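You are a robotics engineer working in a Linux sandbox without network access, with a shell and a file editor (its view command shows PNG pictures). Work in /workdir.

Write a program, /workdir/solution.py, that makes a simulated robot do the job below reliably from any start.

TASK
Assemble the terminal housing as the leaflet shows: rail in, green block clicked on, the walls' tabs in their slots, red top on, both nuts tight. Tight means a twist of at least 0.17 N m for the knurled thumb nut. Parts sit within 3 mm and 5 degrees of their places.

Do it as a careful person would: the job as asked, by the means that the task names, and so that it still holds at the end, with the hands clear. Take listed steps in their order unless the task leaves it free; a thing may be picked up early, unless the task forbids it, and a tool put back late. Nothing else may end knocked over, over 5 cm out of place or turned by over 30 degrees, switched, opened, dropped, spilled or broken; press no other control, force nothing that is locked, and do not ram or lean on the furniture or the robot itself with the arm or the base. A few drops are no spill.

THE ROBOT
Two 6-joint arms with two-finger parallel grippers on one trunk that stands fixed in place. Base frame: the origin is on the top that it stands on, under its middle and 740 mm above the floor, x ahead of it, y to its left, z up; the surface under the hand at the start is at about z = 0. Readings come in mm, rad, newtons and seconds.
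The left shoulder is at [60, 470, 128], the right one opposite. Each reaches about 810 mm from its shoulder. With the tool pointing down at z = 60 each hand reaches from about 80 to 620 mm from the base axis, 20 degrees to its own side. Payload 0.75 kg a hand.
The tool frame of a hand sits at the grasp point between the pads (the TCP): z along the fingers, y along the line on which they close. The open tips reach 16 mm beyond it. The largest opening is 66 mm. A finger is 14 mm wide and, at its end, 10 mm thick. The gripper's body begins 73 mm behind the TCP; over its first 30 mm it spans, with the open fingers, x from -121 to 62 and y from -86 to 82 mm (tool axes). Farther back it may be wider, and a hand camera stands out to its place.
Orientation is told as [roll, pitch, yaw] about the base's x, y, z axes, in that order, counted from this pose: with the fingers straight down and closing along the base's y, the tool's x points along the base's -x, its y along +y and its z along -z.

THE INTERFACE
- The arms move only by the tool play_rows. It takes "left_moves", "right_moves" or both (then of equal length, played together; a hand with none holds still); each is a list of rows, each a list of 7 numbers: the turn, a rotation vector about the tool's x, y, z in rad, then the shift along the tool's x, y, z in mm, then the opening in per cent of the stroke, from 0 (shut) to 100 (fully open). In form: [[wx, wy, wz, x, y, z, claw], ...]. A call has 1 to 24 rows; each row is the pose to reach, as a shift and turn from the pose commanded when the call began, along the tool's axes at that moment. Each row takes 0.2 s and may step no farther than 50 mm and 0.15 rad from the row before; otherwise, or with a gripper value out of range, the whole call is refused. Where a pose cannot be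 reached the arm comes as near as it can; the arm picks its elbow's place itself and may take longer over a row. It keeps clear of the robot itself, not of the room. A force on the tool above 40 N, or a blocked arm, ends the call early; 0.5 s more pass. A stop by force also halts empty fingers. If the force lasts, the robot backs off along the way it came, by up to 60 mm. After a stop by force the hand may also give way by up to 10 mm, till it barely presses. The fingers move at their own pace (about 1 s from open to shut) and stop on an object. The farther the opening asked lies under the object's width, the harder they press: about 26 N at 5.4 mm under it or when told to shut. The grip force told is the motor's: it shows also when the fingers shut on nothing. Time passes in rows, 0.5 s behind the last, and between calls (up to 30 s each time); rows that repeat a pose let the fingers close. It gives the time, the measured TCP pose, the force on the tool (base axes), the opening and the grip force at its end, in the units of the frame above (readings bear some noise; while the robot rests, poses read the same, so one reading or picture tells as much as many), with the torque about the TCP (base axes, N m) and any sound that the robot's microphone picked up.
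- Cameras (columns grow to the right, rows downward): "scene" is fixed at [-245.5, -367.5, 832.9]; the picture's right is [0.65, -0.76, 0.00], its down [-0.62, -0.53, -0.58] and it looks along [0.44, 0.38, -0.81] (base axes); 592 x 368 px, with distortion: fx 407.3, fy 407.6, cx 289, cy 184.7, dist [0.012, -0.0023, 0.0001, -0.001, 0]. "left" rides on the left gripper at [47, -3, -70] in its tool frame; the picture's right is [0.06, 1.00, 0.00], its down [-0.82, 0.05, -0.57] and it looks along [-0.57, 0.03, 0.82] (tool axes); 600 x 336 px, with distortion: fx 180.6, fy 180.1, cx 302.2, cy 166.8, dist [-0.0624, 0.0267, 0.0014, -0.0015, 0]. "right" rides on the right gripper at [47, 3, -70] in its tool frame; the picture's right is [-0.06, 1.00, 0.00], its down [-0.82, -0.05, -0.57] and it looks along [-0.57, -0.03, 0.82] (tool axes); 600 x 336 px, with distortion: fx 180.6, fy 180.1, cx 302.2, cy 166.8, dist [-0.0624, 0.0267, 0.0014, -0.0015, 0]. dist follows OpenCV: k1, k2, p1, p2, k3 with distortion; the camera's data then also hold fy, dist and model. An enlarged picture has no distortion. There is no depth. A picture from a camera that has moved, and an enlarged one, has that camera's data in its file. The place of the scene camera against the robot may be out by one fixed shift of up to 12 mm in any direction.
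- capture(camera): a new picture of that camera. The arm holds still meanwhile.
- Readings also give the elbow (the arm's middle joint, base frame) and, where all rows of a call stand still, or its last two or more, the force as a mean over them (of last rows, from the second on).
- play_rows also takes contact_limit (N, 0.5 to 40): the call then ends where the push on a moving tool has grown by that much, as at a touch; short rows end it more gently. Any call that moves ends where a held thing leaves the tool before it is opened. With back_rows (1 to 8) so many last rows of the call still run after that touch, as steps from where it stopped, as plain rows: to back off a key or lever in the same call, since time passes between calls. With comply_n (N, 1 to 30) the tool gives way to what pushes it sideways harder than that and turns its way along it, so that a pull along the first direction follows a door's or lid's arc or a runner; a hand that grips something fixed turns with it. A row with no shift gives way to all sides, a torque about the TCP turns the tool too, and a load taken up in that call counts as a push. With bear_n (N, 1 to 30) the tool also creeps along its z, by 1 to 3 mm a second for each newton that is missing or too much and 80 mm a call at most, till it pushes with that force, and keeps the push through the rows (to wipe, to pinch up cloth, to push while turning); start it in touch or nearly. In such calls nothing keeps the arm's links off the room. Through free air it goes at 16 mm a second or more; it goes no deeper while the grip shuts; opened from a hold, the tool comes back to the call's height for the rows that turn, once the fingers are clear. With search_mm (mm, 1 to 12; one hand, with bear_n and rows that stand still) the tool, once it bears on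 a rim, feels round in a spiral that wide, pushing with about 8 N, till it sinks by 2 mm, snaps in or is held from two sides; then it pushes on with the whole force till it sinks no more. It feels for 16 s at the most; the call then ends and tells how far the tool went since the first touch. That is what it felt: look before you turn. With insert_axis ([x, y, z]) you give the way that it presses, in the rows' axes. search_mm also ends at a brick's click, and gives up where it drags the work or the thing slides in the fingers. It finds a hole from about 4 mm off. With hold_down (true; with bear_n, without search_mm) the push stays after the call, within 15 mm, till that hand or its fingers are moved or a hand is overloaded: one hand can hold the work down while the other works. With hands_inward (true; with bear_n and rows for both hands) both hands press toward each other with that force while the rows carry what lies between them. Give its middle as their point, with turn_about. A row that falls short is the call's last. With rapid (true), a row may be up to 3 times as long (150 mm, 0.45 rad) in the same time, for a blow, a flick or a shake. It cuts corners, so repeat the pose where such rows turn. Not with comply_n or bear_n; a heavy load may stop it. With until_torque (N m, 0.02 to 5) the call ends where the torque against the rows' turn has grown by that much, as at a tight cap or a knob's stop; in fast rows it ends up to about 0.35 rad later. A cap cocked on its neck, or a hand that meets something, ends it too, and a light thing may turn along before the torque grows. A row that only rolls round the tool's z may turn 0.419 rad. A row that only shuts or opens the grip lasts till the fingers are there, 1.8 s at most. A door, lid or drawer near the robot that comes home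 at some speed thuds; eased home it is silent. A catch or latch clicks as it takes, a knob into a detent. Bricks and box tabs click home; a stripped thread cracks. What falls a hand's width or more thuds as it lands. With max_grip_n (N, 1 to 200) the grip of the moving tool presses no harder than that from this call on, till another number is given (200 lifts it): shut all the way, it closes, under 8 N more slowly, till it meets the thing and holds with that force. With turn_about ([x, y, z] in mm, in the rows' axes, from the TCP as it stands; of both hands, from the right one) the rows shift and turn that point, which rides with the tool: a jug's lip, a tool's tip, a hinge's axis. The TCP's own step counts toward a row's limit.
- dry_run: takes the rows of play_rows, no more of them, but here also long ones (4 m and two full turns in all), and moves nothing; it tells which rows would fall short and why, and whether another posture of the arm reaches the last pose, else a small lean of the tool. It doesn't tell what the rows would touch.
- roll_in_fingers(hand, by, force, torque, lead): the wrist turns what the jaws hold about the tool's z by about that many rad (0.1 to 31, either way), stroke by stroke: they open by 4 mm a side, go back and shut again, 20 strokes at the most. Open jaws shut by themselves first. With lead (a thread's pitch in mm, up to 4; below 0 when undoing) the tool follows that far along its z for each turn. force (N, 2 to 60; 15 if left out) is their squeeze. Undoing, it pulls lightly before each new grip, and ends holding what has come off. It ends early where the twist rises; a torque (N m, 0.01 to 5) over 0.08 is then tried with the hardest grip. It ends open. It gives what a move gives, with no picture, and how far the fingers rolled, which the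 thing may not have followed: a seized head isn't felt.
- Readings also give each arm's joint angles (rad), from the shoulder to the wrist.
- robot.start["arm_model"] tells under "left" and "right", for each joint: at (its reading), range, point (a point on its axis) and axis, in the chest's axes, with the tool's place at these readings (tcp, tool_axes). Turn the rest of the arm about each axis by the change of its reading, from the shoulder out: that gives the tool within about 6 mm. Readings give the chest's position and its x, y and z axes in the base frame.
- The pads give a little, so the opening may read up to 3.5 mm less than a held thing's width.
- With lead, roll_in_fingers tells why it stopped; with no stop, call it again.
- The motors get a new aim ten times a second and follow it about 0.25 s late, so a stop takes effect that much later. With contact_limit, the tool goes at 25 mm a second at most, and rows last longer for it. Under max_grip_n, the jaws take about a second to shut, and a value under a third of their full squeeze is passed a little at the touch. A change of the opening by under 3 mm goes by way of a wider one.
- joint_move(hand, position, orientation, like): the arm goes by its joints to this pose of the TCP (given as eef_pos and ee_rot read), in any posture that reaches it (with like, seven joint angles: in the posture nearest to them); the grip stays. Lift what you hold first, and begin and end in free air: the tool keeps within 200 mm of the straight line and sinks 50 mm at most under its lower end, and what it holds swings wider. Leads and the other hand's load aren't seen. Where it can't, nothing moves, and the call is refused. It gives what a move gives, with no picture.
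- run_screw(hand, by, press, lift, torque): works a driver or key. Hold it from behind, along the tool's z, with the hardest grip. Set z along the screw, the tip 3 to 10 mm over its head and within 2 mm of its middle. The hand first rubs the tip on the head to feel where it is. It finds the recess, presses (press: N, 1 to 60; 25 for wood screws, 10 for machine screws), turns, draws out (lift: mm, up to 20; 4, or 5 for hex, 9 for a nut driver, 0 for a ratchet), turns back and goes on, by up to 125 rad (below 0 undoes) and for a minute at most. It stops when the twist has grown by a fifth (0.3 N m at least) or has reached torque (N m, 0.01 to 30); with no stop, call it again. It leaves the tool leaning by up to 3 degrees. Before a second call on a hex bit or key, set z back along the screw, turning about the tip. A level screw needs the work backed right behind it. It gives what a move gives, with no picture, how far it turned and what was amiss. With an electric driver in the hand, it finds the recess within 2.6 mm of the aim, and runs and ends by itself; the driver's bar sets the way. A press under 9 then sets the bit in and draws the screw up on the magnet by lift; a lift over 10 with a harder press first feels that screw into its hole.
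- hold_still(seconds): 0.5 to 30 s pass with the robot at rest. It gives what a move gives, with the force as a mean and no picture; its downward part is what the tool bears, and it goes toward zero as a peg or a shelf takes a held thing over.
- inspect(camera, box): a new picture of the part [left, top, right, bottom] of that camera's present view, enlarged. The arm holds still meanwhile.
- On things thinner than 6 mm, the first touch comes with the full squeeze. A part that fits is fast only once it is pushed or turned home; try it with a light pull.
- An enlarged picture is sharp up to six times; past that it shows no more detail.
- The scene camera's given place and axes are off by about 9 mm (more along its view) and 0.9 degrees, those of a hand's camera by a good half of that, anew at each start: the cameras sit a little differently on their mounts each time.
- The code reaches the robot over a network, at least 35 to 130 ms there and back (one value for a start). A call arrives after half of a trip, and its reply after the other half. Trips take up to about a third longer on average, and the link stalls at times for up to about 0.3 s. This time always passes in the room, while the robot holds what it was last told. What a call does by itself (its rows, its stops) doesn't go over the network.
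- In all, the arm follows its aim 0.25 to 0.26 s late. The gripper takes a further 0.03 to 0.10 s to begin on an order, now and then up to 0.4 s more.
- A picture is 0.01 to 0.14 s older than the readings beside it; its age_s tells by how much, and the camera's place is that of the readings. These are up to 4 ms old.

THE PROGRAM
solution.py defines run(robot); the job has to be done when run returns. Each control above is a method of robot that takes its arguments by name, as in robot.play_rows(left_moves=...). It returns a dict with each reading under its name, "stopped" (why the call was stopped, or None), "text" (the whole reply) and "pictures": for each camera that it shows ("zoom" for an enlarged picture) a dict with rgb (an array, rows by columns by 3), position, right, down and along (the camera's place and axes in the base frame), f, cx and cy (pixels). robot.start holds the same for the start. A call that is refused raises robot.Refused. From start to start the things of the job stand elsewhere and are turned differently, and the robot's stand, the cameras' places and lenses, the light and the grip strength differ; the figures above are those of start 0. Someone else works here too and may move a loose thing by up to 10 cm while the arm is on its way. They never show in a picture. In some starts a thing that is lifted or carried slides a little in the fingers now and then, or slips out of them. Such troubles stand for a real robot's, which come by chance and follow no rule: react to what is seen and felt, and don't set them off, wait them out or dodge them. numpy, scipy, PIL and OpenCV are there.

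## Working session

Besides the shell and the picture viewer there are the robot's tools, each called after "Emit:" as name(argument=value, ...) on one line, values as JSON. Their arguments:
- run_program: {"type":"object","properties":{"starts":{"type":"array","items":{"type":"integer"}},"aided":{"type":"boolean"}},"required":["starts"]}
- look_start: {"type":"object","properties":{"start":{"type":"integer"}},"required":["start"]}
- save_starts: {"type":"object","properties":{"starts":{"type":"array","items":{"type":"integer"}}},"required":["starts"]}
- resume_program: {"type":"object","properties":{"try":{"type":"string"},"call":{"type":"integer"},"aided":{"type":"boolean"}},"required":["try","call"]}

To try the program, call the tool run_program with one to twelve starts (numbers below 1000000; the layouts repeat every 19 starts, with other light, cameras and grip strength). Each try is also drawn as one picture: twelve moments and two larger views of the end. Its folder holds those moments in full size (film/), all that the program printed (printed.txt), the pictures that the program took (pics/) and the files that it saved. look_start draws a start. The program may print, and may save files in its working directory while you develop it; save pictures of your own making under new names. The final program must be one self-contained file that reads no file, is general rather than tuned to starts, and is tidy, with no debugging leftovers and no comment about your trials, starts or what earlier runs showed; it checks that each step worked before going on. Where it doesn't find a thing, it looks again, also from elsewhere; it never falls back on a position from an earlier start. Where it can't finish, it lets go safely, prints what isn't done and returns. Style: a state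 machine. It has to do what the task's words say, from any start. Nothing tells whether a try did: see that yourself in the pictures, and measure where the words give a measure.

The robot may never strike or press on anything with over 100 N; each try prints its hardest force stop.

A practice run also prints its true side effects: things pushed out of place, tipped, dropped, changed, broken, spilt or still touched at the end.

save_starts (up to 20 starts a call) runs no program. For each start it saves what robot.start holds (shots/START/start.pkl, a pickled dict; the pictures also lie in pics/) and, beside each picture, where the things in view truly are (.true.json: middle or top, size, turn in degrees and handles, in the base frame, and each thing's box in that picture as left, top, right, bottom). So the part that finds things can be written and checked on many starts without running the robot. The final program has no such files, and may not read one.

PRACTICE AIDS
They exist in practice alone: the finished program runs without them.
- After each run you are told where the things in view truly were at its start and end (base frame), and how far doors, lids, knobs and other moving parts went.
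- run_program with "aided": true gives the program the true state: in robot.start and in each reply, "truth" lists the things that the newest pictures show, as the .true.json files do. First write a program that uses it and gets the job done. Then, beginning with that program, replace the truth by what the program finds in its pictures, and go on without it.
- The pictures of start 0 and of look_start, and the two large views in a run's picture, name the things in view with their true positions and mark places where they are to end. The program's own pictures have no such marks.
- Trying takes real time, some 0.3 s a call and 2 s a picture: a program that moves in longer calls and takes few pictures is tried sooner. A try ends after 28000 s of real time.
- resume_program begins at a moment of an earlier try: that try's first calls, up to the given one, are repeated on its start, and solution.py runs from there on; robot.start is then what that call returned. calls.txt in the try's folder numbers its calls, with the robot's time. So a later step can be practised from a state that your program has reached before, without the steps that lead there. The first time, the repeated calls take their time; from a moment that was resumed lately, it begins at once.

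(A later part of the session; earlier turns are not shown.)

```bash
cd /workdir && cat src/d_arm.py src/e_scene.py
```

```text
# --------------------------------------------------------------------------- the arms
# Joints run from the waist to the wrist's roll and count the same way in both arms.

JOINT_AXES = (2, 1, 1, 2, 1, 2)
LINKS = np.array([[0, 0, 0], [0, 0, 0], [59.55, 0, 300], [0, 0, 300], [0, 0, 0], [0, 0, 199.7]])
JOINT_RANGE = np.array([[-2.6, -1.6, 0.45, -2.9, 0.3, -2.95], [2.6, 1.17, 2.9, 2.9, 2.13, 2.95]])
COMPLIANCE = np.array([3.0, 2.4, 3.8, 8.0, 6.0, 15.0]) * 1e-3     # rad per N m
FRICTION = np.array([4.3, 10.0, 8.0, 2.5, 2.7, 4.7]) * 1e-3       # how far a joint trails its aim
STROKE = 66.0         # the gripper's widest opening
TIP = 16.0            # how far the fingertips reach beyond the TCP


class Blocked(Exception):
    """A move ended early."""


class Link:
    """Calls the robot and keeps its newest readings."""

    def __init__(self, robot):
        self.robot, self.readings = robot, robot.start

    def move(self, control, **arguments):
        self.readings = getattr(self.robot, control)(**arguments)
        return self.readings

    def picture(self, camera, box):
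        return self.robot.inspect(camera=camera, box=[int(round(b)) for b in box])["pictures"]["zoom"]


class Arm:
    """An arm with its hand camera. `q` is what the motors read; the links truly stand at q + offsets."""

    def __init__(self, link, name):
        self.link, self.name = link, name
        start = link.robot.start
        self.shoulder = np.add(start["arm_model"][name]["point"][1], start["chest position"])
        self.lens = {key: start["pictures"][name][key] for key in ("f", "cx", "cy", "dist")}
        self.lens["size"] = np.array(start["pictures"][name]["rgb"].shape[1::-1])
        self.given_mount = inv(self.read_pose()) @ camera_pose(start["pictures"][name])
        self.mount, self.offsets, self.gains = self.given_mount, np.zeros(6), np.ones(3)
        self.aim = None                   # the joints last commanded, where they are known
        self.trim = np.zeros((2, 6))      # learnt extra lead of each joint, going down and going up
        self.claw = 100.0
        self.held = None

    def reading(self, key):
        return self.link.readings[f"{self.name}_{key}"]

    def read_pose(self):
        return pose(self.reading("eef_pos"), Rotation.from_euler("xyz", self.reading("ee_rot")).as_matrix() @ TOOL_DOWN)

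    @property
    def q(self):
        return self.solve(self.read_pose())

    @property
    def width(self):
        return self.reading("gripper_width")

    def frames(self, q):
        """The six joints' frames; the last is the tool's."""
        q = np.asarray(q, float)
        T, frames = pose(self.shoulder), []
        for k, (axis, reach) in enumerate(zip(JOINT_AXES, LINKS)):
            i, j = (axis + 1) % 3, (axis + 2) % 3
            step = np.tile(pose(reach), q.shape[:-1] + (1, 1))
            step[..., i, i] = step[..., j, j] = np.cos(q[..., k])
            step[..., j, i], step[..., i, j] = np.sin(q[..., k]), -np.sin(q[..., k])
            T = T @ step
            frames.append(T)
        return np.stack(frames, axis=-3)

    def solve(self, T):
        """The joints for a tool pose, elbow up; the arm is stretched where the pose is too far."""
        wrist = T[:3, 3] - LINKS[5, 2] * T[:3, 2] - self.shoulder
        upper, fore, kink = np.linalg.norm(LINKS[2]), LINKS[3, 2], math.atan2(LINKS[2, 0], LINKS[2, 2])
        waist = math.atan2(wrist[1], wrist[0])
        bend = math.acos(np.clip((wrist @ wrist - upper ** 2 - fore ** 2) / (2 * upper * fore), -1, 1))
        shoulder = (math.atan2(math.hypot(*wrist[:2]), wrist[2]) - kink
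                    - math.atan2(fore * math.sin(bend), upper + fore * math.cos(bend)))
        M = (rot(Z * waist) @ rot(Y * (shoulder + bend + kink))).T @ T[:3, :3]
        return np.array([waist, shoulder, bend + kink, math.atan2(M[1, 2], M[0, 2]),
                         math.acos(np.clip(M[2, 2], -1, 1)), math.atan2(M[2, 1], -M[2, 0])])

    def tool(self, q=None):
        """The tool's true pose."""
        return self.frames((self.q if q is None else q) + self.offsets)[..., 5, :, :]

    def joints_for(self, T, spare=0.0):
        """The readings at which the tool truly has this pose, or None out of reach."""
        true = self.solve(T)
        q = true - self.offsets
        fits = true[2] > JOINT_RANGE[0, 2] and (q > JOINT_RANGE[0] + spare).all() and (q < JOINT_RANGE[1] - spare).all()
        return q if fits else None

    def jacobian(self, q):
        """The tool's twist, in its own axes, for each joint's turn."""
        frames = inv(self.frames(q)[5]) @ self.frames(q)
        axes = frames[np.arange(6), :3, JOINT_AXES]
        return np.r_[np.cross(frames[:, :3, 3], axes).T, axes.T]

    def camera_slopes(self, q):
        """The camera's twist for a change of the joint offsets and of the mount."""
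        return np.c_[adjoint(inv(self.mount)) @ self.jacobian(q + self.offsets), np.eye(6)]

    def sag(self, q):
        """How far the arm's weight turns each joint from its aim."""
        frames = self.frames(q)
        origins, axes = frames[:, :3, 3], frames[np.arange(6), :3, JOINT_AXES]
        torque = np.zeros(6)
        for borne_by, place, mass in ((2, origins[1:3].mean(0), 0.8), (3, origins[2:4].mean(0), 0.75),
                                      (6, apply(frames[5], (-10, 0, -110)), 0.9)):
            torque[:borne_by] += (axes * np.cross(place - origins, -9.81e-3 * mass * Z)).sum(1)[:borne_by]
        return COMPLIANCE * torque

    def aim_for(self, q, way):
        """The aim that brings each joint to q going this way (1 or -1), or leaves it at rest there (0)."""
        trim = self.trim.mean(axis=0) + way * (self.trim[1] - self.trim[0]) / 2
        return q - self.sag(q) + way * FRICTION + trim

    def learn(self, goal, way):
        """Adapts the leads to where the joints came to rest."""
        miss = np.clip(goal - self.q, -0.01, 0.01) * (np.abs(way) > 0.99)
        self.trim += miss * np.where([way < 0, way > 0], 0.35, 0.15)

    def engage(self):
        """Makes the commanded pose known again. The tool must be in free air."""
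        q = self.q
        aim = self.aim_for(q, np.zeros(6))
        T = self.frames(aim)[5]
        self.link.move("joint_move", hand=self.name, position=T[:3, 3].tolist(),
                       orientation=Rotation.from_matrix(T[:3, :3] @ TOOL_DOWN).as_euler("xyz").tolist())
        self.aim = aim

    def play(self, aims, **options):
        """Commands these joint aims one after the other, in as many rows and calls as they need."""
        steps = [self.aim]
        for aim in aims:
            change = to_twist(inv(self.frames(steps[-1])[5]) @ self.frames(aim)[5])
            count = 1 + int(max(np.linalg.norm(change[:3]) / 46, np.linalg.norm(change[3:]) / 0.135))
            steps += list(np.linspace(steps[-1], aim, count + 1)[1:])
        poses = self.frames(steps)[:, 5]
        first = 0
        while first < len(steps) - 1:
            left = len(steps) - 1 - first
            count = left if left <= 20 else min(20, left - 6)
            twists = [to_twist(inv(poses[first]) @ T) for T in poses[first + 1:first + count + 1]]
            rows = [[*map(float, t[3:]), *map(float, t[:3]), self.claw] for t in twists]
            reply = self.link.move("play_rows", **{self.name + "_moves": rows}, **options)
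            first += count
            self.aim = steps[first]
            if reply["stopped"]:
                self.aim = self.q
                raise Blocked(reply["stopped"])
        return reply

    def follow(self, path, learn=True):
        """Runs through these joint readings, one for each row, and rests at the last."""
        path = np.array([self.q, *path])
        way, aims = np.zeros(6), []
        for k in range(1, len(path)):
            ahead = path[min(k + 1, len(path) - 1)] - path[max(k - 3, 0)]
            way = np.where(np.abs(ahead) > 4e-4, np.sign(ahead), 0)
            aims.append(self.aim_for(path[k], way))
        self.play(aims + [aims[-1]] * 2 + [self.aim_for(path[-1], np.zeros(6))])
        if learn:
            self.learn(path[-1], way)

    def line(self, T, pace):
        """The joint readings along a straight way to this true pose, `pace` mm apart, or None."""
        here = self.tool()
        change = inv(here) @ T
        shift, turn = change[:3, 3], rotvec(change[:3, :3])
        count = 1 + int(max(np.linalg.norm(shift) / pace, np.linalg.norm(turn) / 0.1))
        path = [self.joints_for(here @ pose(shift * s, rot(turn * s)), -0.04) for s in np.arange(1, count + 1) / count]
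        return None if any(q is None for q in path) or np.abs(np.diff([self.q] + path, axis=0)).max() > 0.5 else path

    def glide(self, T, pace=12.0, learn=True):
        path = self.line(T, pace)
        if path is None:
            raise Blocked("out of reach")
        self.follow(path, learn)

    def settle(self, T, tolerance, lever=60.0, depth=0.4, tries=8):
        """Nudges the joints till the tool's pose is right: `lever` mm from the TCP it may be off by
        `tolerance` sideways, and along the tool by tolerance / depth. Gives the error that is left."""
        goal = self.solve(T) - self.offsets
        slopes = self.jacobian(goal) * np.array([1, 1, depth, lever, lever, lever])[:, None]
        for _ in range(tries):
            q = self.q
            error = slopes @ (goal - q)
            note("   settle", np.linalg.norm(error), (goal - q) * 1000)
            if np.linalg.norm(error) < tolerance:
                break
            for chosen in JOINT_SUBSETS:
                step = np.zeros(6)
                step[chosen] = np.linalg.lstsq(slopes[:, chosen], error, rcond=None)[0]
                if np.linalg.norm(error - slopes @ step) < 0.5 * tolerance:
                    break
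            self.follow([q + step])
        return np.linalg.norm(slopes @ (goal - self.q))

    def press(self, T, force, rows=3):
        """Aims at a true pose and, beyond it, pushes down with about this force."""
        goal = self.solve(T) - self.offsets
        torque = self.jacobian(goal)[:3].T @ T[:3, :3].T @ (-force * Z) / 1000
        aim = self.aim_for(goal, np.clip(torque / 0.15, -1, 1)) + COMPLIANCE * torque
        return self.play([*np.linspace(self.aim, aim, rows + 1)[1:], aim, aim])

    def roll(self, angle, pace=0.4, **options):
        """Turns the wrist alone."""
        count = 1 + int(abs(angle) / pace)
        rows = [[0.0, 0.0, float(angle * k / count), 0.0, 0.0, 0.0, self.claw] for k in range(1, count + 1)]
        reply = self.link.move("play_rows", **{self.name + "_moves": rows}, **options)
        self.aim = self.q if reply["stopped"] else self.aim + angle * np.eye(6)[5]
        return reply

    def grip(self, width):
        """Opens the fingers to this width; 0 shuts them with their full force."""
        self.claw = float(np.clip(100 * width / STROKE, 0, 100))
        self.play([self.aim] * 2)


JOINT_SUBSETS = [list(chosen) for count in range(1, 7) for chosen in itertools.combinations(range(6), count)]
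# --------------------------------------------------------------------------- what is where

OFFSET_DOUBT = np.array([1.2, 0.5, 0.5, 2.5, 2.5, 2.5]) * DEG
MOUNT_DOUBT = np.array([3.0, 3.0, 7.0, 0.4 * DEG, 0.4 * DEG, 0.4 * DEG])
READING_DOUBT = spread(0.35, 0.0015)
LEVEL = [0, 1, 5]     # the parts of a twist that keep a thing level on the table


class Spot:
    """Where a thing stands on the table for as long as nothing moves it."""

    def __init__(self, place, shift, turn):
        self.place = self.guess = flat(*place[:2, 3], yaw_of(place))
        self.guess_doubt = np.array([shift, shift, turn])
        self.covariance = np.diag(self.guess_doubt ** 2)

    def doubt(self):
        doubt = spread((0.3, 0.3, 0.2), 0.002)
        doubt[np.ix_(LEVEL, LEVEL)] += 2 * self.covariance
        return doubt


class Shot(Picture):
    """A hand camera's picture, with the state of the arm that took it."""

    def __init__(self, data, arm):
        super().__init__(data, None, None)
        self.arm, self.q, self.width = arm, arm.q, arm.width
        self.raw, self.gains = self.rgb, None

    def prepare(self, covariance):
        """Brings colours, pose and doubt up to the arm's present calibration."""
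        if self.gains is not self.arm.gains:
            self.gains, self.rgb, self._blurred = self.arm.gains, self.raw * np.float32(self.arm.gains), {}
        J = self.arm.camera_slopes(self.q)
        self.camera, self.doubt = self.arm.tool(self.q) @ self.arm.mount, 2 * (J @ covariance @ J.T + READING_DOUBT)

    def fingers(self):
        return moved_planes(inv(self.arm.mount), finger_solids(self.width))

    def past_fingers(self):
        """1 in the pixels that look past the hand's own fingers, else 0."""
        pixels = np.dstack(np.meshgrid(*(np.arange(2, n, 5) for n in self.size)))
        rays = np.c_[(pixels.reshape(-1, 2) - self.centre) / self.f, np.ones(pixels.size // 2)]
        covered = hidden(300 * rays, np.zeros(3), self.fingers()).reshape(pixels.shape[:2]).astype(np.uint8)
        return 1 - cv2.resize(cv2.dilate(covered, np.ones((3, 3))), tuple(self.size), interpolation=cv2.INTER_NEAREST)


class Sighting:
    """A camera's pose against a spot, as a picture tells it."""

    def __init__(self, shot, spot, camera, information, gradient):
        self.arm, self.q, self.spot, self.camera = shot.arm, shot.q, spot, camera
        soften = np.linalg.inv(2 * np.eye(6) + information @ READING_DOUBT)
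        values, vectors = np.linalg.eigh(soften @ information)
        root = np.sqrt(np.maximum(values, 1e-6))
        self.scale, self.target = root[:, None] * vectors.T, vectors.T @ soften @ gradient / root


class Part:
    """A part stands at a spot, or is held by an arm, or has a seat on the base, or is lost."""

    def __init__(self, kind):
        self.kind, self.shape = kind, SHAPES[kind]
        self.spot = self.arm = self.hold = self.seat = None

    def put(self, spot=None, arm=None, hold=None, seat=None):
        if self.arm:
            self.arm.held = None
        self.spot, self.arm, self.hold, self.seat = spot, arm, hold, seat
        if arm:
            arm.held = self

    @property
    def lost(self):
        return self.spot is None and self.arm is None and self.seat is None


def finger_solids(width):
    """The fingers and the gripper's rail, a little enlarged, in the tool's frame."""
    solids = [box_planes(np.array([-30, -88, -125]), np.array([30, 88, -80]))]
    for side in (-1, 1):
        planes = np.array([[0, -side, 0, width / 2 - 1.5], [0, side, 0.36, -width / 2 - 17.5], [1, 0, 0.37, -14.5],
                           [-1, 0, 0.37, -14.5], [0, 0, 1, -TIP - 1.5], [0, 0, -1, -75]], float)
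        solids.append(planes / np.linalg.norm(planes[:, :3], axis=1)[:, None])
    return np.array(solids)


class Look:
    """Pictures of one moment, with all known parts in a fit to them. The base counts as one
    body with what is fitted to it, but for the part `apart`."""

    def __init__(self, scene, *shots, apart=None, slack=1.0):
        self.bodies, by_arm = {}, {shot.arm: shot for shot in shots}
        screens = [(shot, shot.fingers()) for shot in shots]
        screens += [(None, moved_planes(arm.tool(), finger_solids(arm.width))) for arm in scene.arms if arm not in by_arm]
        for shot in shots:
            shot.prepare(scene.covariance[shot.arm])
        for part in scene.parts:
            if part.spot:
                shape = scene.assembly(apart) if part is scene.base else part.shape
                self.bodies[part] = Body(shape, part.spot.place, part.spot.doubt())
            elif part.arm:
                doubt = spread(2.5 * slack, 0.03 * slack)
                self.bodies[part] = Body(part.shape, scene.place(part), doubt, by_arm.get(part.arm))
            elif part is apart:
                self.bodies[part] = Body(part.shape, scene.place(part), spread(2.5, 0.03), self.bodies[scene.base])
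        self.fit = Fit(shots, self.bodies.values(), screens)

    def find(self, part, shot, least=0.65):
        """Fits a part to a picture and gives the share of its edges that show; takes a poor fit back."""
        before = self.fit.state()
        self.fit.add(shot, self.bodies[part])
        share, count = self.fit.support(shot, self.bodies[part])
        if share < least or count < 15:
            self.fit.restore(before)
            return 0.0
        return share

    def in_view(self, part, shot):
        """How many of the part's edge points the picture should show."""
        return len(self.fit.edges(shot, self.bodies[part]).pixel)

    def place(self, part):
        return self.bodies[part].place

    def between(self, first, second):
        return inv(self.place(first)) @ self.place(second)

    def sighting(self, part, shot):
        body = self.bodies[part]
        return Sighting(shot, part.spot, inv(body.place) @ shot.camera, *self.fit.evidence(shot, body))


class Scene:
    """The parts' places and the arms' calibration, both drawn from all sightings so far."""

    def __init__(self, arms):
        self.arms, self.sightings = arms, []
        self.parts = [Part(kind) for kind in ("base", "leaflet", "rail", "block", "wall", "wall", "top", "nut", "nut")]
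        self.base, self.leaflet = self.parts[:2]
        self.covariance = {arm: np.diag(np.r_[OFFSET_DOUBT, MOUNT_DOUBT] ** 2) for arm in arms}

    def other(self, arm):
        return self.arms[1 - self.arms.index(arm)]

    def place(self, part):
        if part.arm:
            return part.arm.tool() @ part.hold
        return part.spot.place if part.spot else self.base.spot.place @ part.seat

    def assembly(self, but=None):
        shape = self.base.shape
        for part in self.parts:
            if part.seat is not None and part is not but:
                shape = shape.joined(part.shape, part.seat)
        return shape

    def learn(self, sighting):
        """Adds a sighting and solves anew for joint offsets, camera mounts and spots."""
        self.sightings.append(sighting)
        spots = list({id(s.spot): s.spot for s in self.sightings}.values())
        slot = {id(arm): slice(12 * i, 12 * i + 12) for i, arm in enumerate(self.arms)}
        slot.update({id(spot): slice(24 + 3 * i, 27 + 3 * i) for i, spot in enumerate(spots)})
        weights = np.concatenate([OFFSET_DOUBT, MOUNT_DOUBT] * 2 + [spot.guess_doubt for spot in spots]) ** -2.0
        for turn in range(3):
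            away = [np.r_[arm.offsets, to_twist(inv(arm.given_mount) @ arm.mount)] for arm in self.arms]
            away += [to_twist(inv(spot.guess) @ spot.place)[LEVEL] for spot in spots]
            H, g = np.diag(weights), -weights * np.concatenate(away)
            for s in self.sightings:
                camera = inv(s.spot.place) @ s.arm.tool(s.q) @ s.arm.mount
                J = np.zeros((6, len(g)))
                J[:, slot[id(s.arm)]] = s.scale @ s.arm.camera_slopes(s.q)
                J[:, slot[id(s.spot)]] = -s.scale @ adjoint(inv(camera))[:, LEVEL]
                miss = s.target - s.scale @ to_twist(inv(s.camera) @ camera)
                trust = 1.0 if turn == 0 and s is sighting else 1 / (1 + miss @ miss / 25)
                H, g = H + trust * J.T @ J, g + trust * J.T @ miss
            covariance = np.linalg.inv(H)
            step = covariance @ g
            for arm in self.arms:
                own = slot[id(arm)]
                arm.offsets, arm.mount = arm.offsets + step[own][:6], arm.mount @ from_twist(step[own][6:])
                self.covariance[arm] = covariance[own, own]
            for spot in spots:
                own = slot[id(spot)]
                spot.place, spot.covariance = spot.place @ flat(*step[own]), covariance[own, own]

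    def shoot(self, arm, points=None, margin=15.0):
        """A picture from that hand, enlarged round these points; without them, its clear upper half."""
        camera, lens = arm.tool() @ arm.mount, arm.lens
        box = np.array([0.25, 0.0, 0.75, 0.5]) * np.tile(lens["size"], 2)
        if points is not None:
            seen = apply(inv(camera), points)
            rays = np.clip(seen[:, :2] / np.maximum(seen[:, 2:], 20), -1.5, 1.5)
            r2 = (rays ** 2).sum(1)[:, None]
            pixels = rays * (1 + lens["dist"][0] * r2 + lens["dist"][1] * r2 ** 2) * lens["f"] + (lens["cx"], lens["cy"])
            low, high = np.clip([pixels.min(0), pixels.max(0)], 0, lens["size"])
            extent = high - low + 2 * margin * lens["f"] / max(seen[:, 2].mean(), 60)
            half = np.clip((extent / lens["size"]).max(), 1 / 6, 0.8) * lens["size"] / 2
            middle = np.clip((low + high) / 2, half, lens["size"] - half)
            box = np.r_[middle - half, middle + half]
        return Shot(arm.link.picture(arm.name, box), arm)

    def corners(self, part):
        return apply(self.place(part), part.shape.corners)

    def check(self, arm, part, margin=15.0):
        """Whether the part is seen at its spot from where the hand is; learns from it if so."""
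        shot = self.shoot(arm, self.corners(part), margin)
        look = Look(self, shot)
        found = look.find(part, shot) > 0
        if found:
            self.learn(look.sighting(part, shot))
        return found
```

```bash
cd /workdir && cat src/f_motion.py src/g_survey.py
```

```text
# --------------------------------------------------------------------------- getting about
# The arms are rows of spheres (x, y, z, radius); the things are convex solids.

HAND_SPHERES = np.array([[0, -60, -108, 32], [0, 60, -108, 32], [0, 0, -118, 45], [40, 0, -92, 27],
                         [-55, 0, -108, 35], [-98, 0, -102, 30], [0, 0, -160, 45], [0, 0, -200, 45]], float)
FINGER_SPHERES = np.array([[3, 5, 11, 5], [6, 7, 1, 7], [9, 10, -12, 9], [12, 14, -29, 12], [16, 18, -52, 17]], float)
MAST_SPHERES = np.array([[0, 0, 15, 55], [-125, 0, 670, 110]] + [[-150 * s, 0, 50 + 500 * s, 32]
                                                                 for s in np.linspace(0, 1, 14)])
SIGHT = 7 * DEG       # the clear part of a hand camera's view lies this far from the tool's z


def sphere_gap(spheres, others):
    """For each set of spheres, its least distance to the others."""
    apart = np.linalg.norm(spheres[:, :, None, :3] - others[:, :3], axis=-1)
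    return (apart - spheres[:, :, None, 3] - others[:, 3]).min(axis=(1, 2))


class Mover:
    """Finds ways that keep an arm and its load off the things, the mast and the other arm."""

    def __init__(self, scene):
        self.scene = scene
        self.random = np.random.default_rng(1)

    @staticmethod
    def spheres(arm, qs, width, load=None):
        """The spheres of an arm's fingers, load, hand and links at each of these readings."""
        fingers = [(FINGER_SPHERES + (0, width / 2, 0, 0)) * (i, j, 1, 1) for i in (-1, 1) for j in (-1, 1)]
        carried = [] if load is None else [np.c_[load.reshape(-1, 3), np.full(load.size // 3, 2.0)]]
        local = np.concatenate(fingers + carried + [HAND_SPHERES])
        frames = arm.frames(np.atleast_2d(qs) + arm.offsets)
        places = [np.einsum("nij,kj->nki", frames[:, 5, :3, :3], local[:, :3]) + frames[:, None, 5, :3, 3]]
        for first, second in ((3, 2), (2, 1)):
            share = np.array([0.2, 0.4, 0.6, 0.8, 1.0])[:, None]
            places.append(frames[:, None, first, :3, 3] * (1 - share) + frames[:, None, second, :3, 3] * share)
        radii = np.r_[local[:, 3], np.full(5, 42.0), np.full(5, 55.0)]
        return np.concatenate([np.concatenate(places, axis=1), np.tile(radii[:, None], (len(frames), 1, 1))], axis=2)

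    @staticmethod
    def load(arm):
        """Points on what the hand holds, in the tool's frame."""
        if arm.held is None:
            return None
        corners = apply(arm.held.hold, arm.held.shape.corners)
        return np.linspace(corners[:4], corners[4:], 5)

    def room(self, arm, qs, width, load=None, ignore=(), other_q=None):
        """At each of these readings, the least gap to anything; `other_q` False leaves out the other arm."""
        spheres, scene = self.spheres(arm, qs, width, load), self.scene
        gaps = [sphere_gap(spheres, MAST_SPHERES) - 10,
                sphere_gap(spheres[:, :-8], np.array([[*arm.shoulder, 70], [*arm.shoulder[:2], 30, 75]]))]
        solids = [moved_planes(scene.place(part), part.shape.solids) for part in scene.parts
                  if not (part.lost or part.arm or part in ignore)]
        if solids:
            solids = np.concatenate(solids)
            apart = (np.einsum("nki,mji->nkmj", spheres[..., :3], solids[..., :3]) + solids[..., 3]).max(axis=3)
            gaps.append((apart - spheres[..., 3:]).min(axis=(1, 2)))
        if other_q is not False:
            other = scene.other(arm)
            theirs = self.spheres(other, other.q if other_q is None else other_q, other.width, self.load(other))[0]
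            gaps.append(sphere_gap(spheres, theirs) - 10)
        return np.min(gaps, axis=0)

    def _rows(self, arm, corners, pace):
        """Readings along the lines between these corners, about `pace` mm apart."""
        rows = []
        for a, b in zip(corners, corners[1:]):
            tools = arm.frames(np.linspace(a, b, 5))[:, 5]
            length = np.linalg.norm(np.diff(tools[:, :3, 3], axis=0), axis=1).sum()
            rows += list(np.linspace(a, b, 2 + int(max(length / pace, np.abs(b - a).max() * 330 / pace)))[1:])
        return np.array(rows)

    def _free(self, arm, corners, margin, floor):
        rows = np.r_[[corners[0]], self._rows(arm, corners, 25.0)]
        load = self.load(arm)
        room = self.room(arm, rows, arm.width, load)
        spheres = self.spheres(arm, rows, arm.width, load)
        height = (spheres[..., 2] - spheres[..., 3])[:, :-5].min(axis=1)
        steps = np.arange(len(rows))
        ok = True
        for values, wanted in ((room, margin), (height, floor)):
            allowed = np.minimum(wanted, np.minimum(values[0] + 3 * steps, values[-1] + 3 * steps[::-1]) - 2)
            ok = ok and (values >= allowed).all()
        return ok

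    def _via(self, arm, q):
        """Some pose near this one, higher up and nearer to the shoulder."""
        T = arm.tool(q)
        inward = unit((arm.shoulder - T[:3, 3]) * (1, 1, 0))
        shift = self.random.uniform((0, -0.2, -0.5), (1, 1, 0.5)) @ [Z, inward, np.cross(Z, inward)]
        return arm.joints_for(pose(shift * self.random.choice([60, 120, 220])) @ T)

    def route(self, arm, goal, margin=18.0, floor=40.0):
        start = arm.q
        if self._free(arm, [start, goal], margin, floor):
            return [start, goal]
        ways = []
        for shares in [(0.5,), (0.0,), (1.0,), (0.0, 1.0), (0.2, 0.8), (0.0, 0.5, 1.0)] * 25:
            vias = [self._via(arm, start + s * (goal - start)) for s in shares]
            if all(via is not None for via in vias):
                ways.append([start, *vias, goal])
        ways.sort(key=lambda way: np.linalg.norm(np.diff(way, axis=0)[:, :3], axis=1).sum())
        return next((way for way in ways if self._free(arm, way, margin, floor)), None)

    def go(self, arm, goal, **clearances):
        """Takes the arm to these readings; tells whether there was a way."""
        way = self.route(arm, goal, **clearances)
        if way is not None:
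            rows = self._rows(arm, way, 28.0 if arm.held else 38.0)
            padded = np.r_[[arm.q] * 2, rows, [goal] * 2]
            arm.follow((padded[:-2] + 2 * padded[1:-1] + padded[2:])[1:] / 4)
        return way is not None

    def rest(self, arm):
        """Takes the arm to its own side, out of the other's way."""
        height = 320.0 if self.scene.leaflet.lost else 250.0
        for x, side in ((290, 0.85), (250, 1.0), (200, 0.7), (250, 1.3)):
            q = arm.joints_for(pose((x, side * arm.shoulder[1], height), TOOL_DOWN))
            if q is not None and self.room(arm, q, arm.width)[0] > 35 and self.go(arm, q, floor=height - 140):
                return True
        return False

    def bring(self, arm, goal, then=(), **clearances):
        """As go, but first sends the other arm off if it is in the way here or at the readings that follow."""
        other = self.scene.other(arm)
        theirs = self.spheres(other, other.q, other.width, self.load(other))[0]
        if sphere_gap(self.spheres(arm, [goal, *then], arm.width, self.load(arm)), theirs).min() > 35:
            if self.go(arm, goal, **clearances):
                return True
        self.rest(other)
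        return self.go(arm, goal, **clearances)

    @staticmethod
    def aimed(arm, target, distance, bearing, elevation, roll=0.0):
        """The readings at which the hand's camera looks at a point along this bearing, or None."""
        sight = rot(Z * bearing) @ rot(Y * (elevation - math.pi / 2)) @ TOOL_DOWN @ rot(Z * roll)
        turn = sight @ rot(Y * SIGHT)
        return arm.joints_for(pose(target - distance * sight[:, 2] - turn @ arm.mount[:3, 3], turn), 0.05)
# --------------------------------------------------------------------------- finding things

SWEEP = ((-10, 88), (210, 82), (430, 72), (620, 55))     # x of a strip of table, and how steeply to look at it
TABLE_AREA = ((-220, -620), (760, 620))
# For each kind: height and colour of its upper face, cell size of its plan, and the turns to try in degrees.
Signs = collections.namedtuple("Signs", "height channel cell yaws")
SIGNS = {"leaflet": Signs(0.0, GREY, 6.0, range(0, 360, 3)), "base": Signs(DECK, YELLOW, 4.0, range(0, 180, 5)),
         "top": Signs(10.0, RED, 4.0, range(0, 180, 5)), "block": Signs(30.5, GREEN, 3.0, range(0, 90, 6)),
         "rail": Signs(15.0, GREY, 3.0, range(0, 180, 4)), "wall": Signs(63.0, GREY, 2.5, range(0, 360, 4)),
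         "nut": Signs(15.0, GREY, 2.5, range(1))}


def table_pixels(rgb):
    """Which pixels have about the table's hue."""
    red, green, blue = np.moveaxis(rgb + 1, -1, 0)
    return (red > 50) & (np.abs(green / red - TABLE_COLOUR[1]) < 0.09) & (np.abs(blue / red - TABLE_COLOUR[2]) < 0.15)


def colour_gains(shots):
    """The gains that give the table its usual hue in this camera."""
    pixels = np.concatenate([shot.raw[::4, ::4].reshape(-1, 3) for shot in shots])
    gains = np.ones(3)
    for _ in range(3):
        table = pixels[table_pixels(pixels * gains)]
        if len(table) > 0.1 * len(pixels):
            gains = TABLE_COLOUR / np.median(table / table[:, :1], axis=0)
    return gains / gains.mean()


def tint(shot, kind):
    """How much each pixel looks like that kind's upper face, from 0 to 1."""
    rgb, channel = shot.blurred(0.7), SIGNS[kind].channel
    light = rgb.mean(axis=2)
    amount = rgb @ CHANNELS[channel] / (light + 25) - (0.2 if channel in (YELLOW, GREEN) else 0)
    if channel != GREY:
        return np.clip(amount / 0.5, 0, 1)
    table = table_pixels(rgb)
    level = np.median(light[table]) if table.any() else 90.0
    if kind == "leaflet":
        return np.where(table, 0, 0.5 + 0.5 * np.clip(amount / 0.4, 0, 1) * np.clip((light / level - 1.1) / 0.4, 0, 1))
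    return np.clip(amount / 0.45, 0, 1) * np.clip((light / level - 0.5) / 0.4, 0, 1)


@functools.cache
def footprint_filters(kind):
    """For each turn, a filter that gives 1 on the part's footprint with nothing round it."""
    shape, signs = SHAPES[kind], SIGNS[kind]
    half = round(np.linalg.norm(shape.corners[:, :2], axis=1).max() / signs.cell) + 9
    line = np.arange(-3 * half, 3 * half + 1) * signs.cell / 3
    x, y = np.meshgrid(line, line)
    inside = np.hypot(x, y) < (12 if kind == "nut" else 0)
    for height in (1.0, signs.height - 0.5):
        points = np.dstack([x, y, np.full(x.shape, height), np.ones(x.shape)])
        for planes in shape.solids:
            inside |= (points @ planes.T <= 0.2).all(axis=2)
    inside = inside.astype(np.float32)
    weights = cv2.GaussianBlur(inside, (0, 0), 2) - cv2.GaussianBlur(inside, (0, 0), 6 if kind == "wall" else 10)
    if kind == "leaflet":
        weights *= y < -60
        weights[weights < 0] *= weights[weights > 0].sum() / -weights[weights < 0].sum()
    weights *= 9 / (weights * inside).sum()
    turns = [3 * rot(-Z * yaw * DEG)[:2, :2] for yaw in signs.yaws]
    return [cv2.warpAffine(weights, np.c_[turn, 3 * half - turn @ (half, half)], (2 * half + 1,) * 2,
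                           flags=cv2.INTER_LINEAR | cv2.WARP_INVERSE_MAP) for turn in turns]


class Survey:
    """Finds the parts: by their footprints in a plan of the table first, then by their edges."""

    def __init__(self, scene, mover):
        self.scene, self.mover = scene, mover

    def _uncovered(self, shot):
        """Which pixels show neither the fingers nor a part that is known."""
        uncovered = shot.past_fingers.copy()
        for part in self.scene.parts:
            if not part.lost:
                seen = apply(inv(shot.camera) @ self.scene.place(part), part.shape.point)
                if (seen[:, 2] > 20).sum() > 2:
                    hull = cv2.convexHull(shot.pixels(seen[seen[:, 2] > 20]).astype(np.int32))
                    cv2.fillConvexPoly(uncovered, hull, 0)
                    cv2.polylines(uncovered, [hull], True, 0, 5)
        return uncovered

    def _plan(self, kind, shots, area):
        """The table from above, as the mean tint of these pictures at the height of the kind's upper face."""
        signs = SIGNS[kind]
        x, y = np.meshgrid(*(np.arange(low, high, signs.cell) for low, high in zip(*area)))
        points = np.dstack([x, y, np.full(x.shape, signs.height)])
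        total, weight = np.zeros(x.shape), np.zeros(x.shape)
        for shot in shots:
            shot.prepare(self.scene.covariance[shot.arm])
            seen = apply(inv(shot.camera), points).astype(np.float32)
            blur = max(0.3 * signs.cell * shot.f / max(shot.camera[2, 3] - signs.height, 50), 0.3)
            layers = np.dstack([cv2.GaussianBlur(tint(shot, kind), (0, 0), blur), self._uncovered(shot)])
            plan = cv2.remap(layers.astype(np.float32), shot.pixels(seen).astype(np.float32), None, cv2.INTER_LINEAR)
            steep = plan[..., 1] * (seen[..., 2] > 20) * (shot.camera[2, 3] ** 2 / (seen ** 2).sum(axis=2)) ** 3
            total, weight = total + plan[..., 0] * steep, weight + steep
        unseen = 0.4 if kind == "leaflet" else 0.0
        return ((total + 1e-5 * unseen) / (weight + 1e-5)).astype(np.float32)

    def candidates(self, kind, shots, area=TABLE_AREA, count=4):
        """The likeliest places of a part of this kind, best first, with their scores."""
        plan, signs = self._plan(kind, shots, area), SIGNS[kind]
        best, best_yaw = np.full(plan.shape, -1, np.float32), np.zeros(plan.shape)
        for yaw, kernel in zip(signs.yaws, footprint_filters(kind)):
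            score = cv2.filter2D(plan, -1, kernel, borderType=cv2.BORDER_REPLICATE)
            best_yaw[score > best], best = yaw * DEG, np.maximum(best, score)
        found = []
        while len(found) < count and best.max() > 0.22:
            row, column = np.unravel_index(best.argmax(), best.shape)
            found.append((flat(*(area[0] + signs.cell * np.array([column, row])), best_yaw[row, column]), best.max()))
            cv2.circle(best, (int(column), int(row)), 10, -1, -1)
        return found

    def _confirm(self, part, guess, shots):
        """Fits the part's edges near a guess. Gives the share of them that show, with the sightings."""
        part.put(spot=Spot(guess, 2 * SIGNS[part.kind].cell, 0.001 if part.kind == "nut" else 0.05))
        counts = [Look(self.scene, shot).in_view(part, shot) for shot in shots]
        shares, sightings = [0.0], []
        for index in np.argsort(counts)[::-1][:2]:
            if counts[index] > 0.6 * max(counts):
                look = Look(self.scene, shots[index])
                shares.append(look.find(part, shots[index], least=0.7))
                if shares[-1]:
                    sightings.append((look.place(part), look.sighting(part, shots[index])))
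        part.put()
        return max(shares), sightings

    def locate(self, part, shots, area=TABLE_AREA):
        """Looks for a lost part in these pictures; tells whether it was found."""
        best_share, best = 0.0, []
        for guess, _ in self.candidates(part.kind, shots, area):
            for quarter in (0, 1) if part.kind == "block" else (0,):
                share, sightings = self._confirm(part, guess @ flat(0, 0, quarter * math.pi / 2), shots)
                if share > best_share:
                    best_share, best = share, sightings
            if best_share > 0.8:
                break
        if best:
            part.put(spot=Spot(best[0][0], 30.0, 0.01 if part.kind == "nut" else 0.3))
            for _, sighting in best:
                sighting.spot = part.spot
                self.scene.learn(sighting)
        return bool(best)

    def sweep(self, arm, side=0.52, ahead=0.0):
        """Pictures of that arm's half of the table, from above everything that stands on it."""
        shots = []
        for x, elevation in SWEEP:
            target = np.array([x + ahead, side * arm.shoulder[1], 0.0])
            q = self.mover.aimed(arm, target, 400 / math.sin(elevation * DEG), 0.0, elevation * DEG)
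            if q is not None and self.mover.go(arm, q, floor=290.0):
                shots.append(self.scene.shoot(arm))
        return shots

    def calibration_poses(self, arm, count):
        """Views of the base that together tell most about the arm's joints and camera."""
        base = self.scene.base.spot.place
        target = base[:3, 3] + DECK * Z
        bearing = math.atan2(*(target - arm.shoulder)[1::-1])
        options = []
        for distance, aside, elevation, roll in itertools.product(
                (260, 330), range(-120, 121, 60), (38, 55, 75), (-145, -90, 0, 90, 145)):
            q = self.mover.aimed(arm, target, distance, bearing + aside * DEG, elevation * DEG, roll * DEG)
            if q is not None and self.mover.room(arm, q, STROKE, other_q=False)[0] > 45 and arm.tool(q)[2, 3] > 150:
                carry = adjoint(inv(arm.tool(q) @ arm.mount) @ base)
                noise = carry @ spread((0.15, 0.15, 0.4), 0.002) @ carry.T + READING_DOUBT
                J = np.c_[arm.camera_slopes(q), -carry[:, LEVEL]]
                options.append((q, J.T @ np.linalg.solve(noise, J)))
        known, chosen = np.diag(np.r_[OFFSET_DOUBT, MOUNT_DOUBT, 30, 30, 1] ** -2.0), []
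        for _ in range(min(count, len(options))):
            q, gain = options.pop(int(np.argmax([np.linalg.slogdet(known + gain)[1] for _, gain in options])))
            known = known + gain
            chosen.append(q)
        return chosen

    def calibrate(self, arm):
        poses, seen = self.calibration_poses(arm, 6), 0
        while poses:
            q = poses.pop(int(np.argmin([np.abs(q - arm.q).sum() for q in poses])))
            if self.mover.bring(arm, q, margin=35.0, floor=110.0):
                seen += self.scene.check(arm, self.scene.base, margin=15.0 if seen > 2 else 45.0)
        return seen

    def look_down(self, arm, point, height, floor=40.0, skip=0):
        """A wide picture of the table round a point, from about this height; None where there is no way."""
        bearing = math.atan2(*(point - arm.shoulder)[1::-1])
        views = [self.mover.aimed(arm, point, height / math.sin(elevation * DEG), bearing, elevation * DEG, roll * DEG)
                 for elevation in (85, 72, 60, 48) for roll in (0, 90, -90)]
        views = [q for q in views if q is not None and arm.tool(q)[2, 3] - TIP > floor
                 and self.mover.room(arm, q, STROKE, other_q=False)[0] > 25]
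        for q in views[skip:skip + 3]:
            if self.mover.bring(arm, q, floor=floor):
                return self.scene.shoot(arm)
        return None

    def meet_base(self, shots):
        """Finds the base with each hand in turn, which also gives their cameras a first calibration."""
        scene, base = self.scene, self.scene.base
        for guess, _ in self.candidates("base", shots):
            point, seen = guess[:3, 3], set()
            for arm, skip in itertools.product(scene.arms, (0, 1)):
                shot = self.look_down(arm, point, 410.0, floor=290.0, skip=skip)
                if shot and self.refind(base, [shot], point, 130.0):
                    point = base.spot.place[:3, 3]
                    seen.add(arm)
            if seen:
                return True
        return False

    def refind(self, part, shots, point, radius):
        """Looks for a part round a point; it keeps its old spot where it is not found."""
        before = part.spot
        part.put()
        found = self.locate(part, shots, (point[:2] - radius, point[:2] + radius))
        if not found:
            part.put(spot=before)
        return found
```

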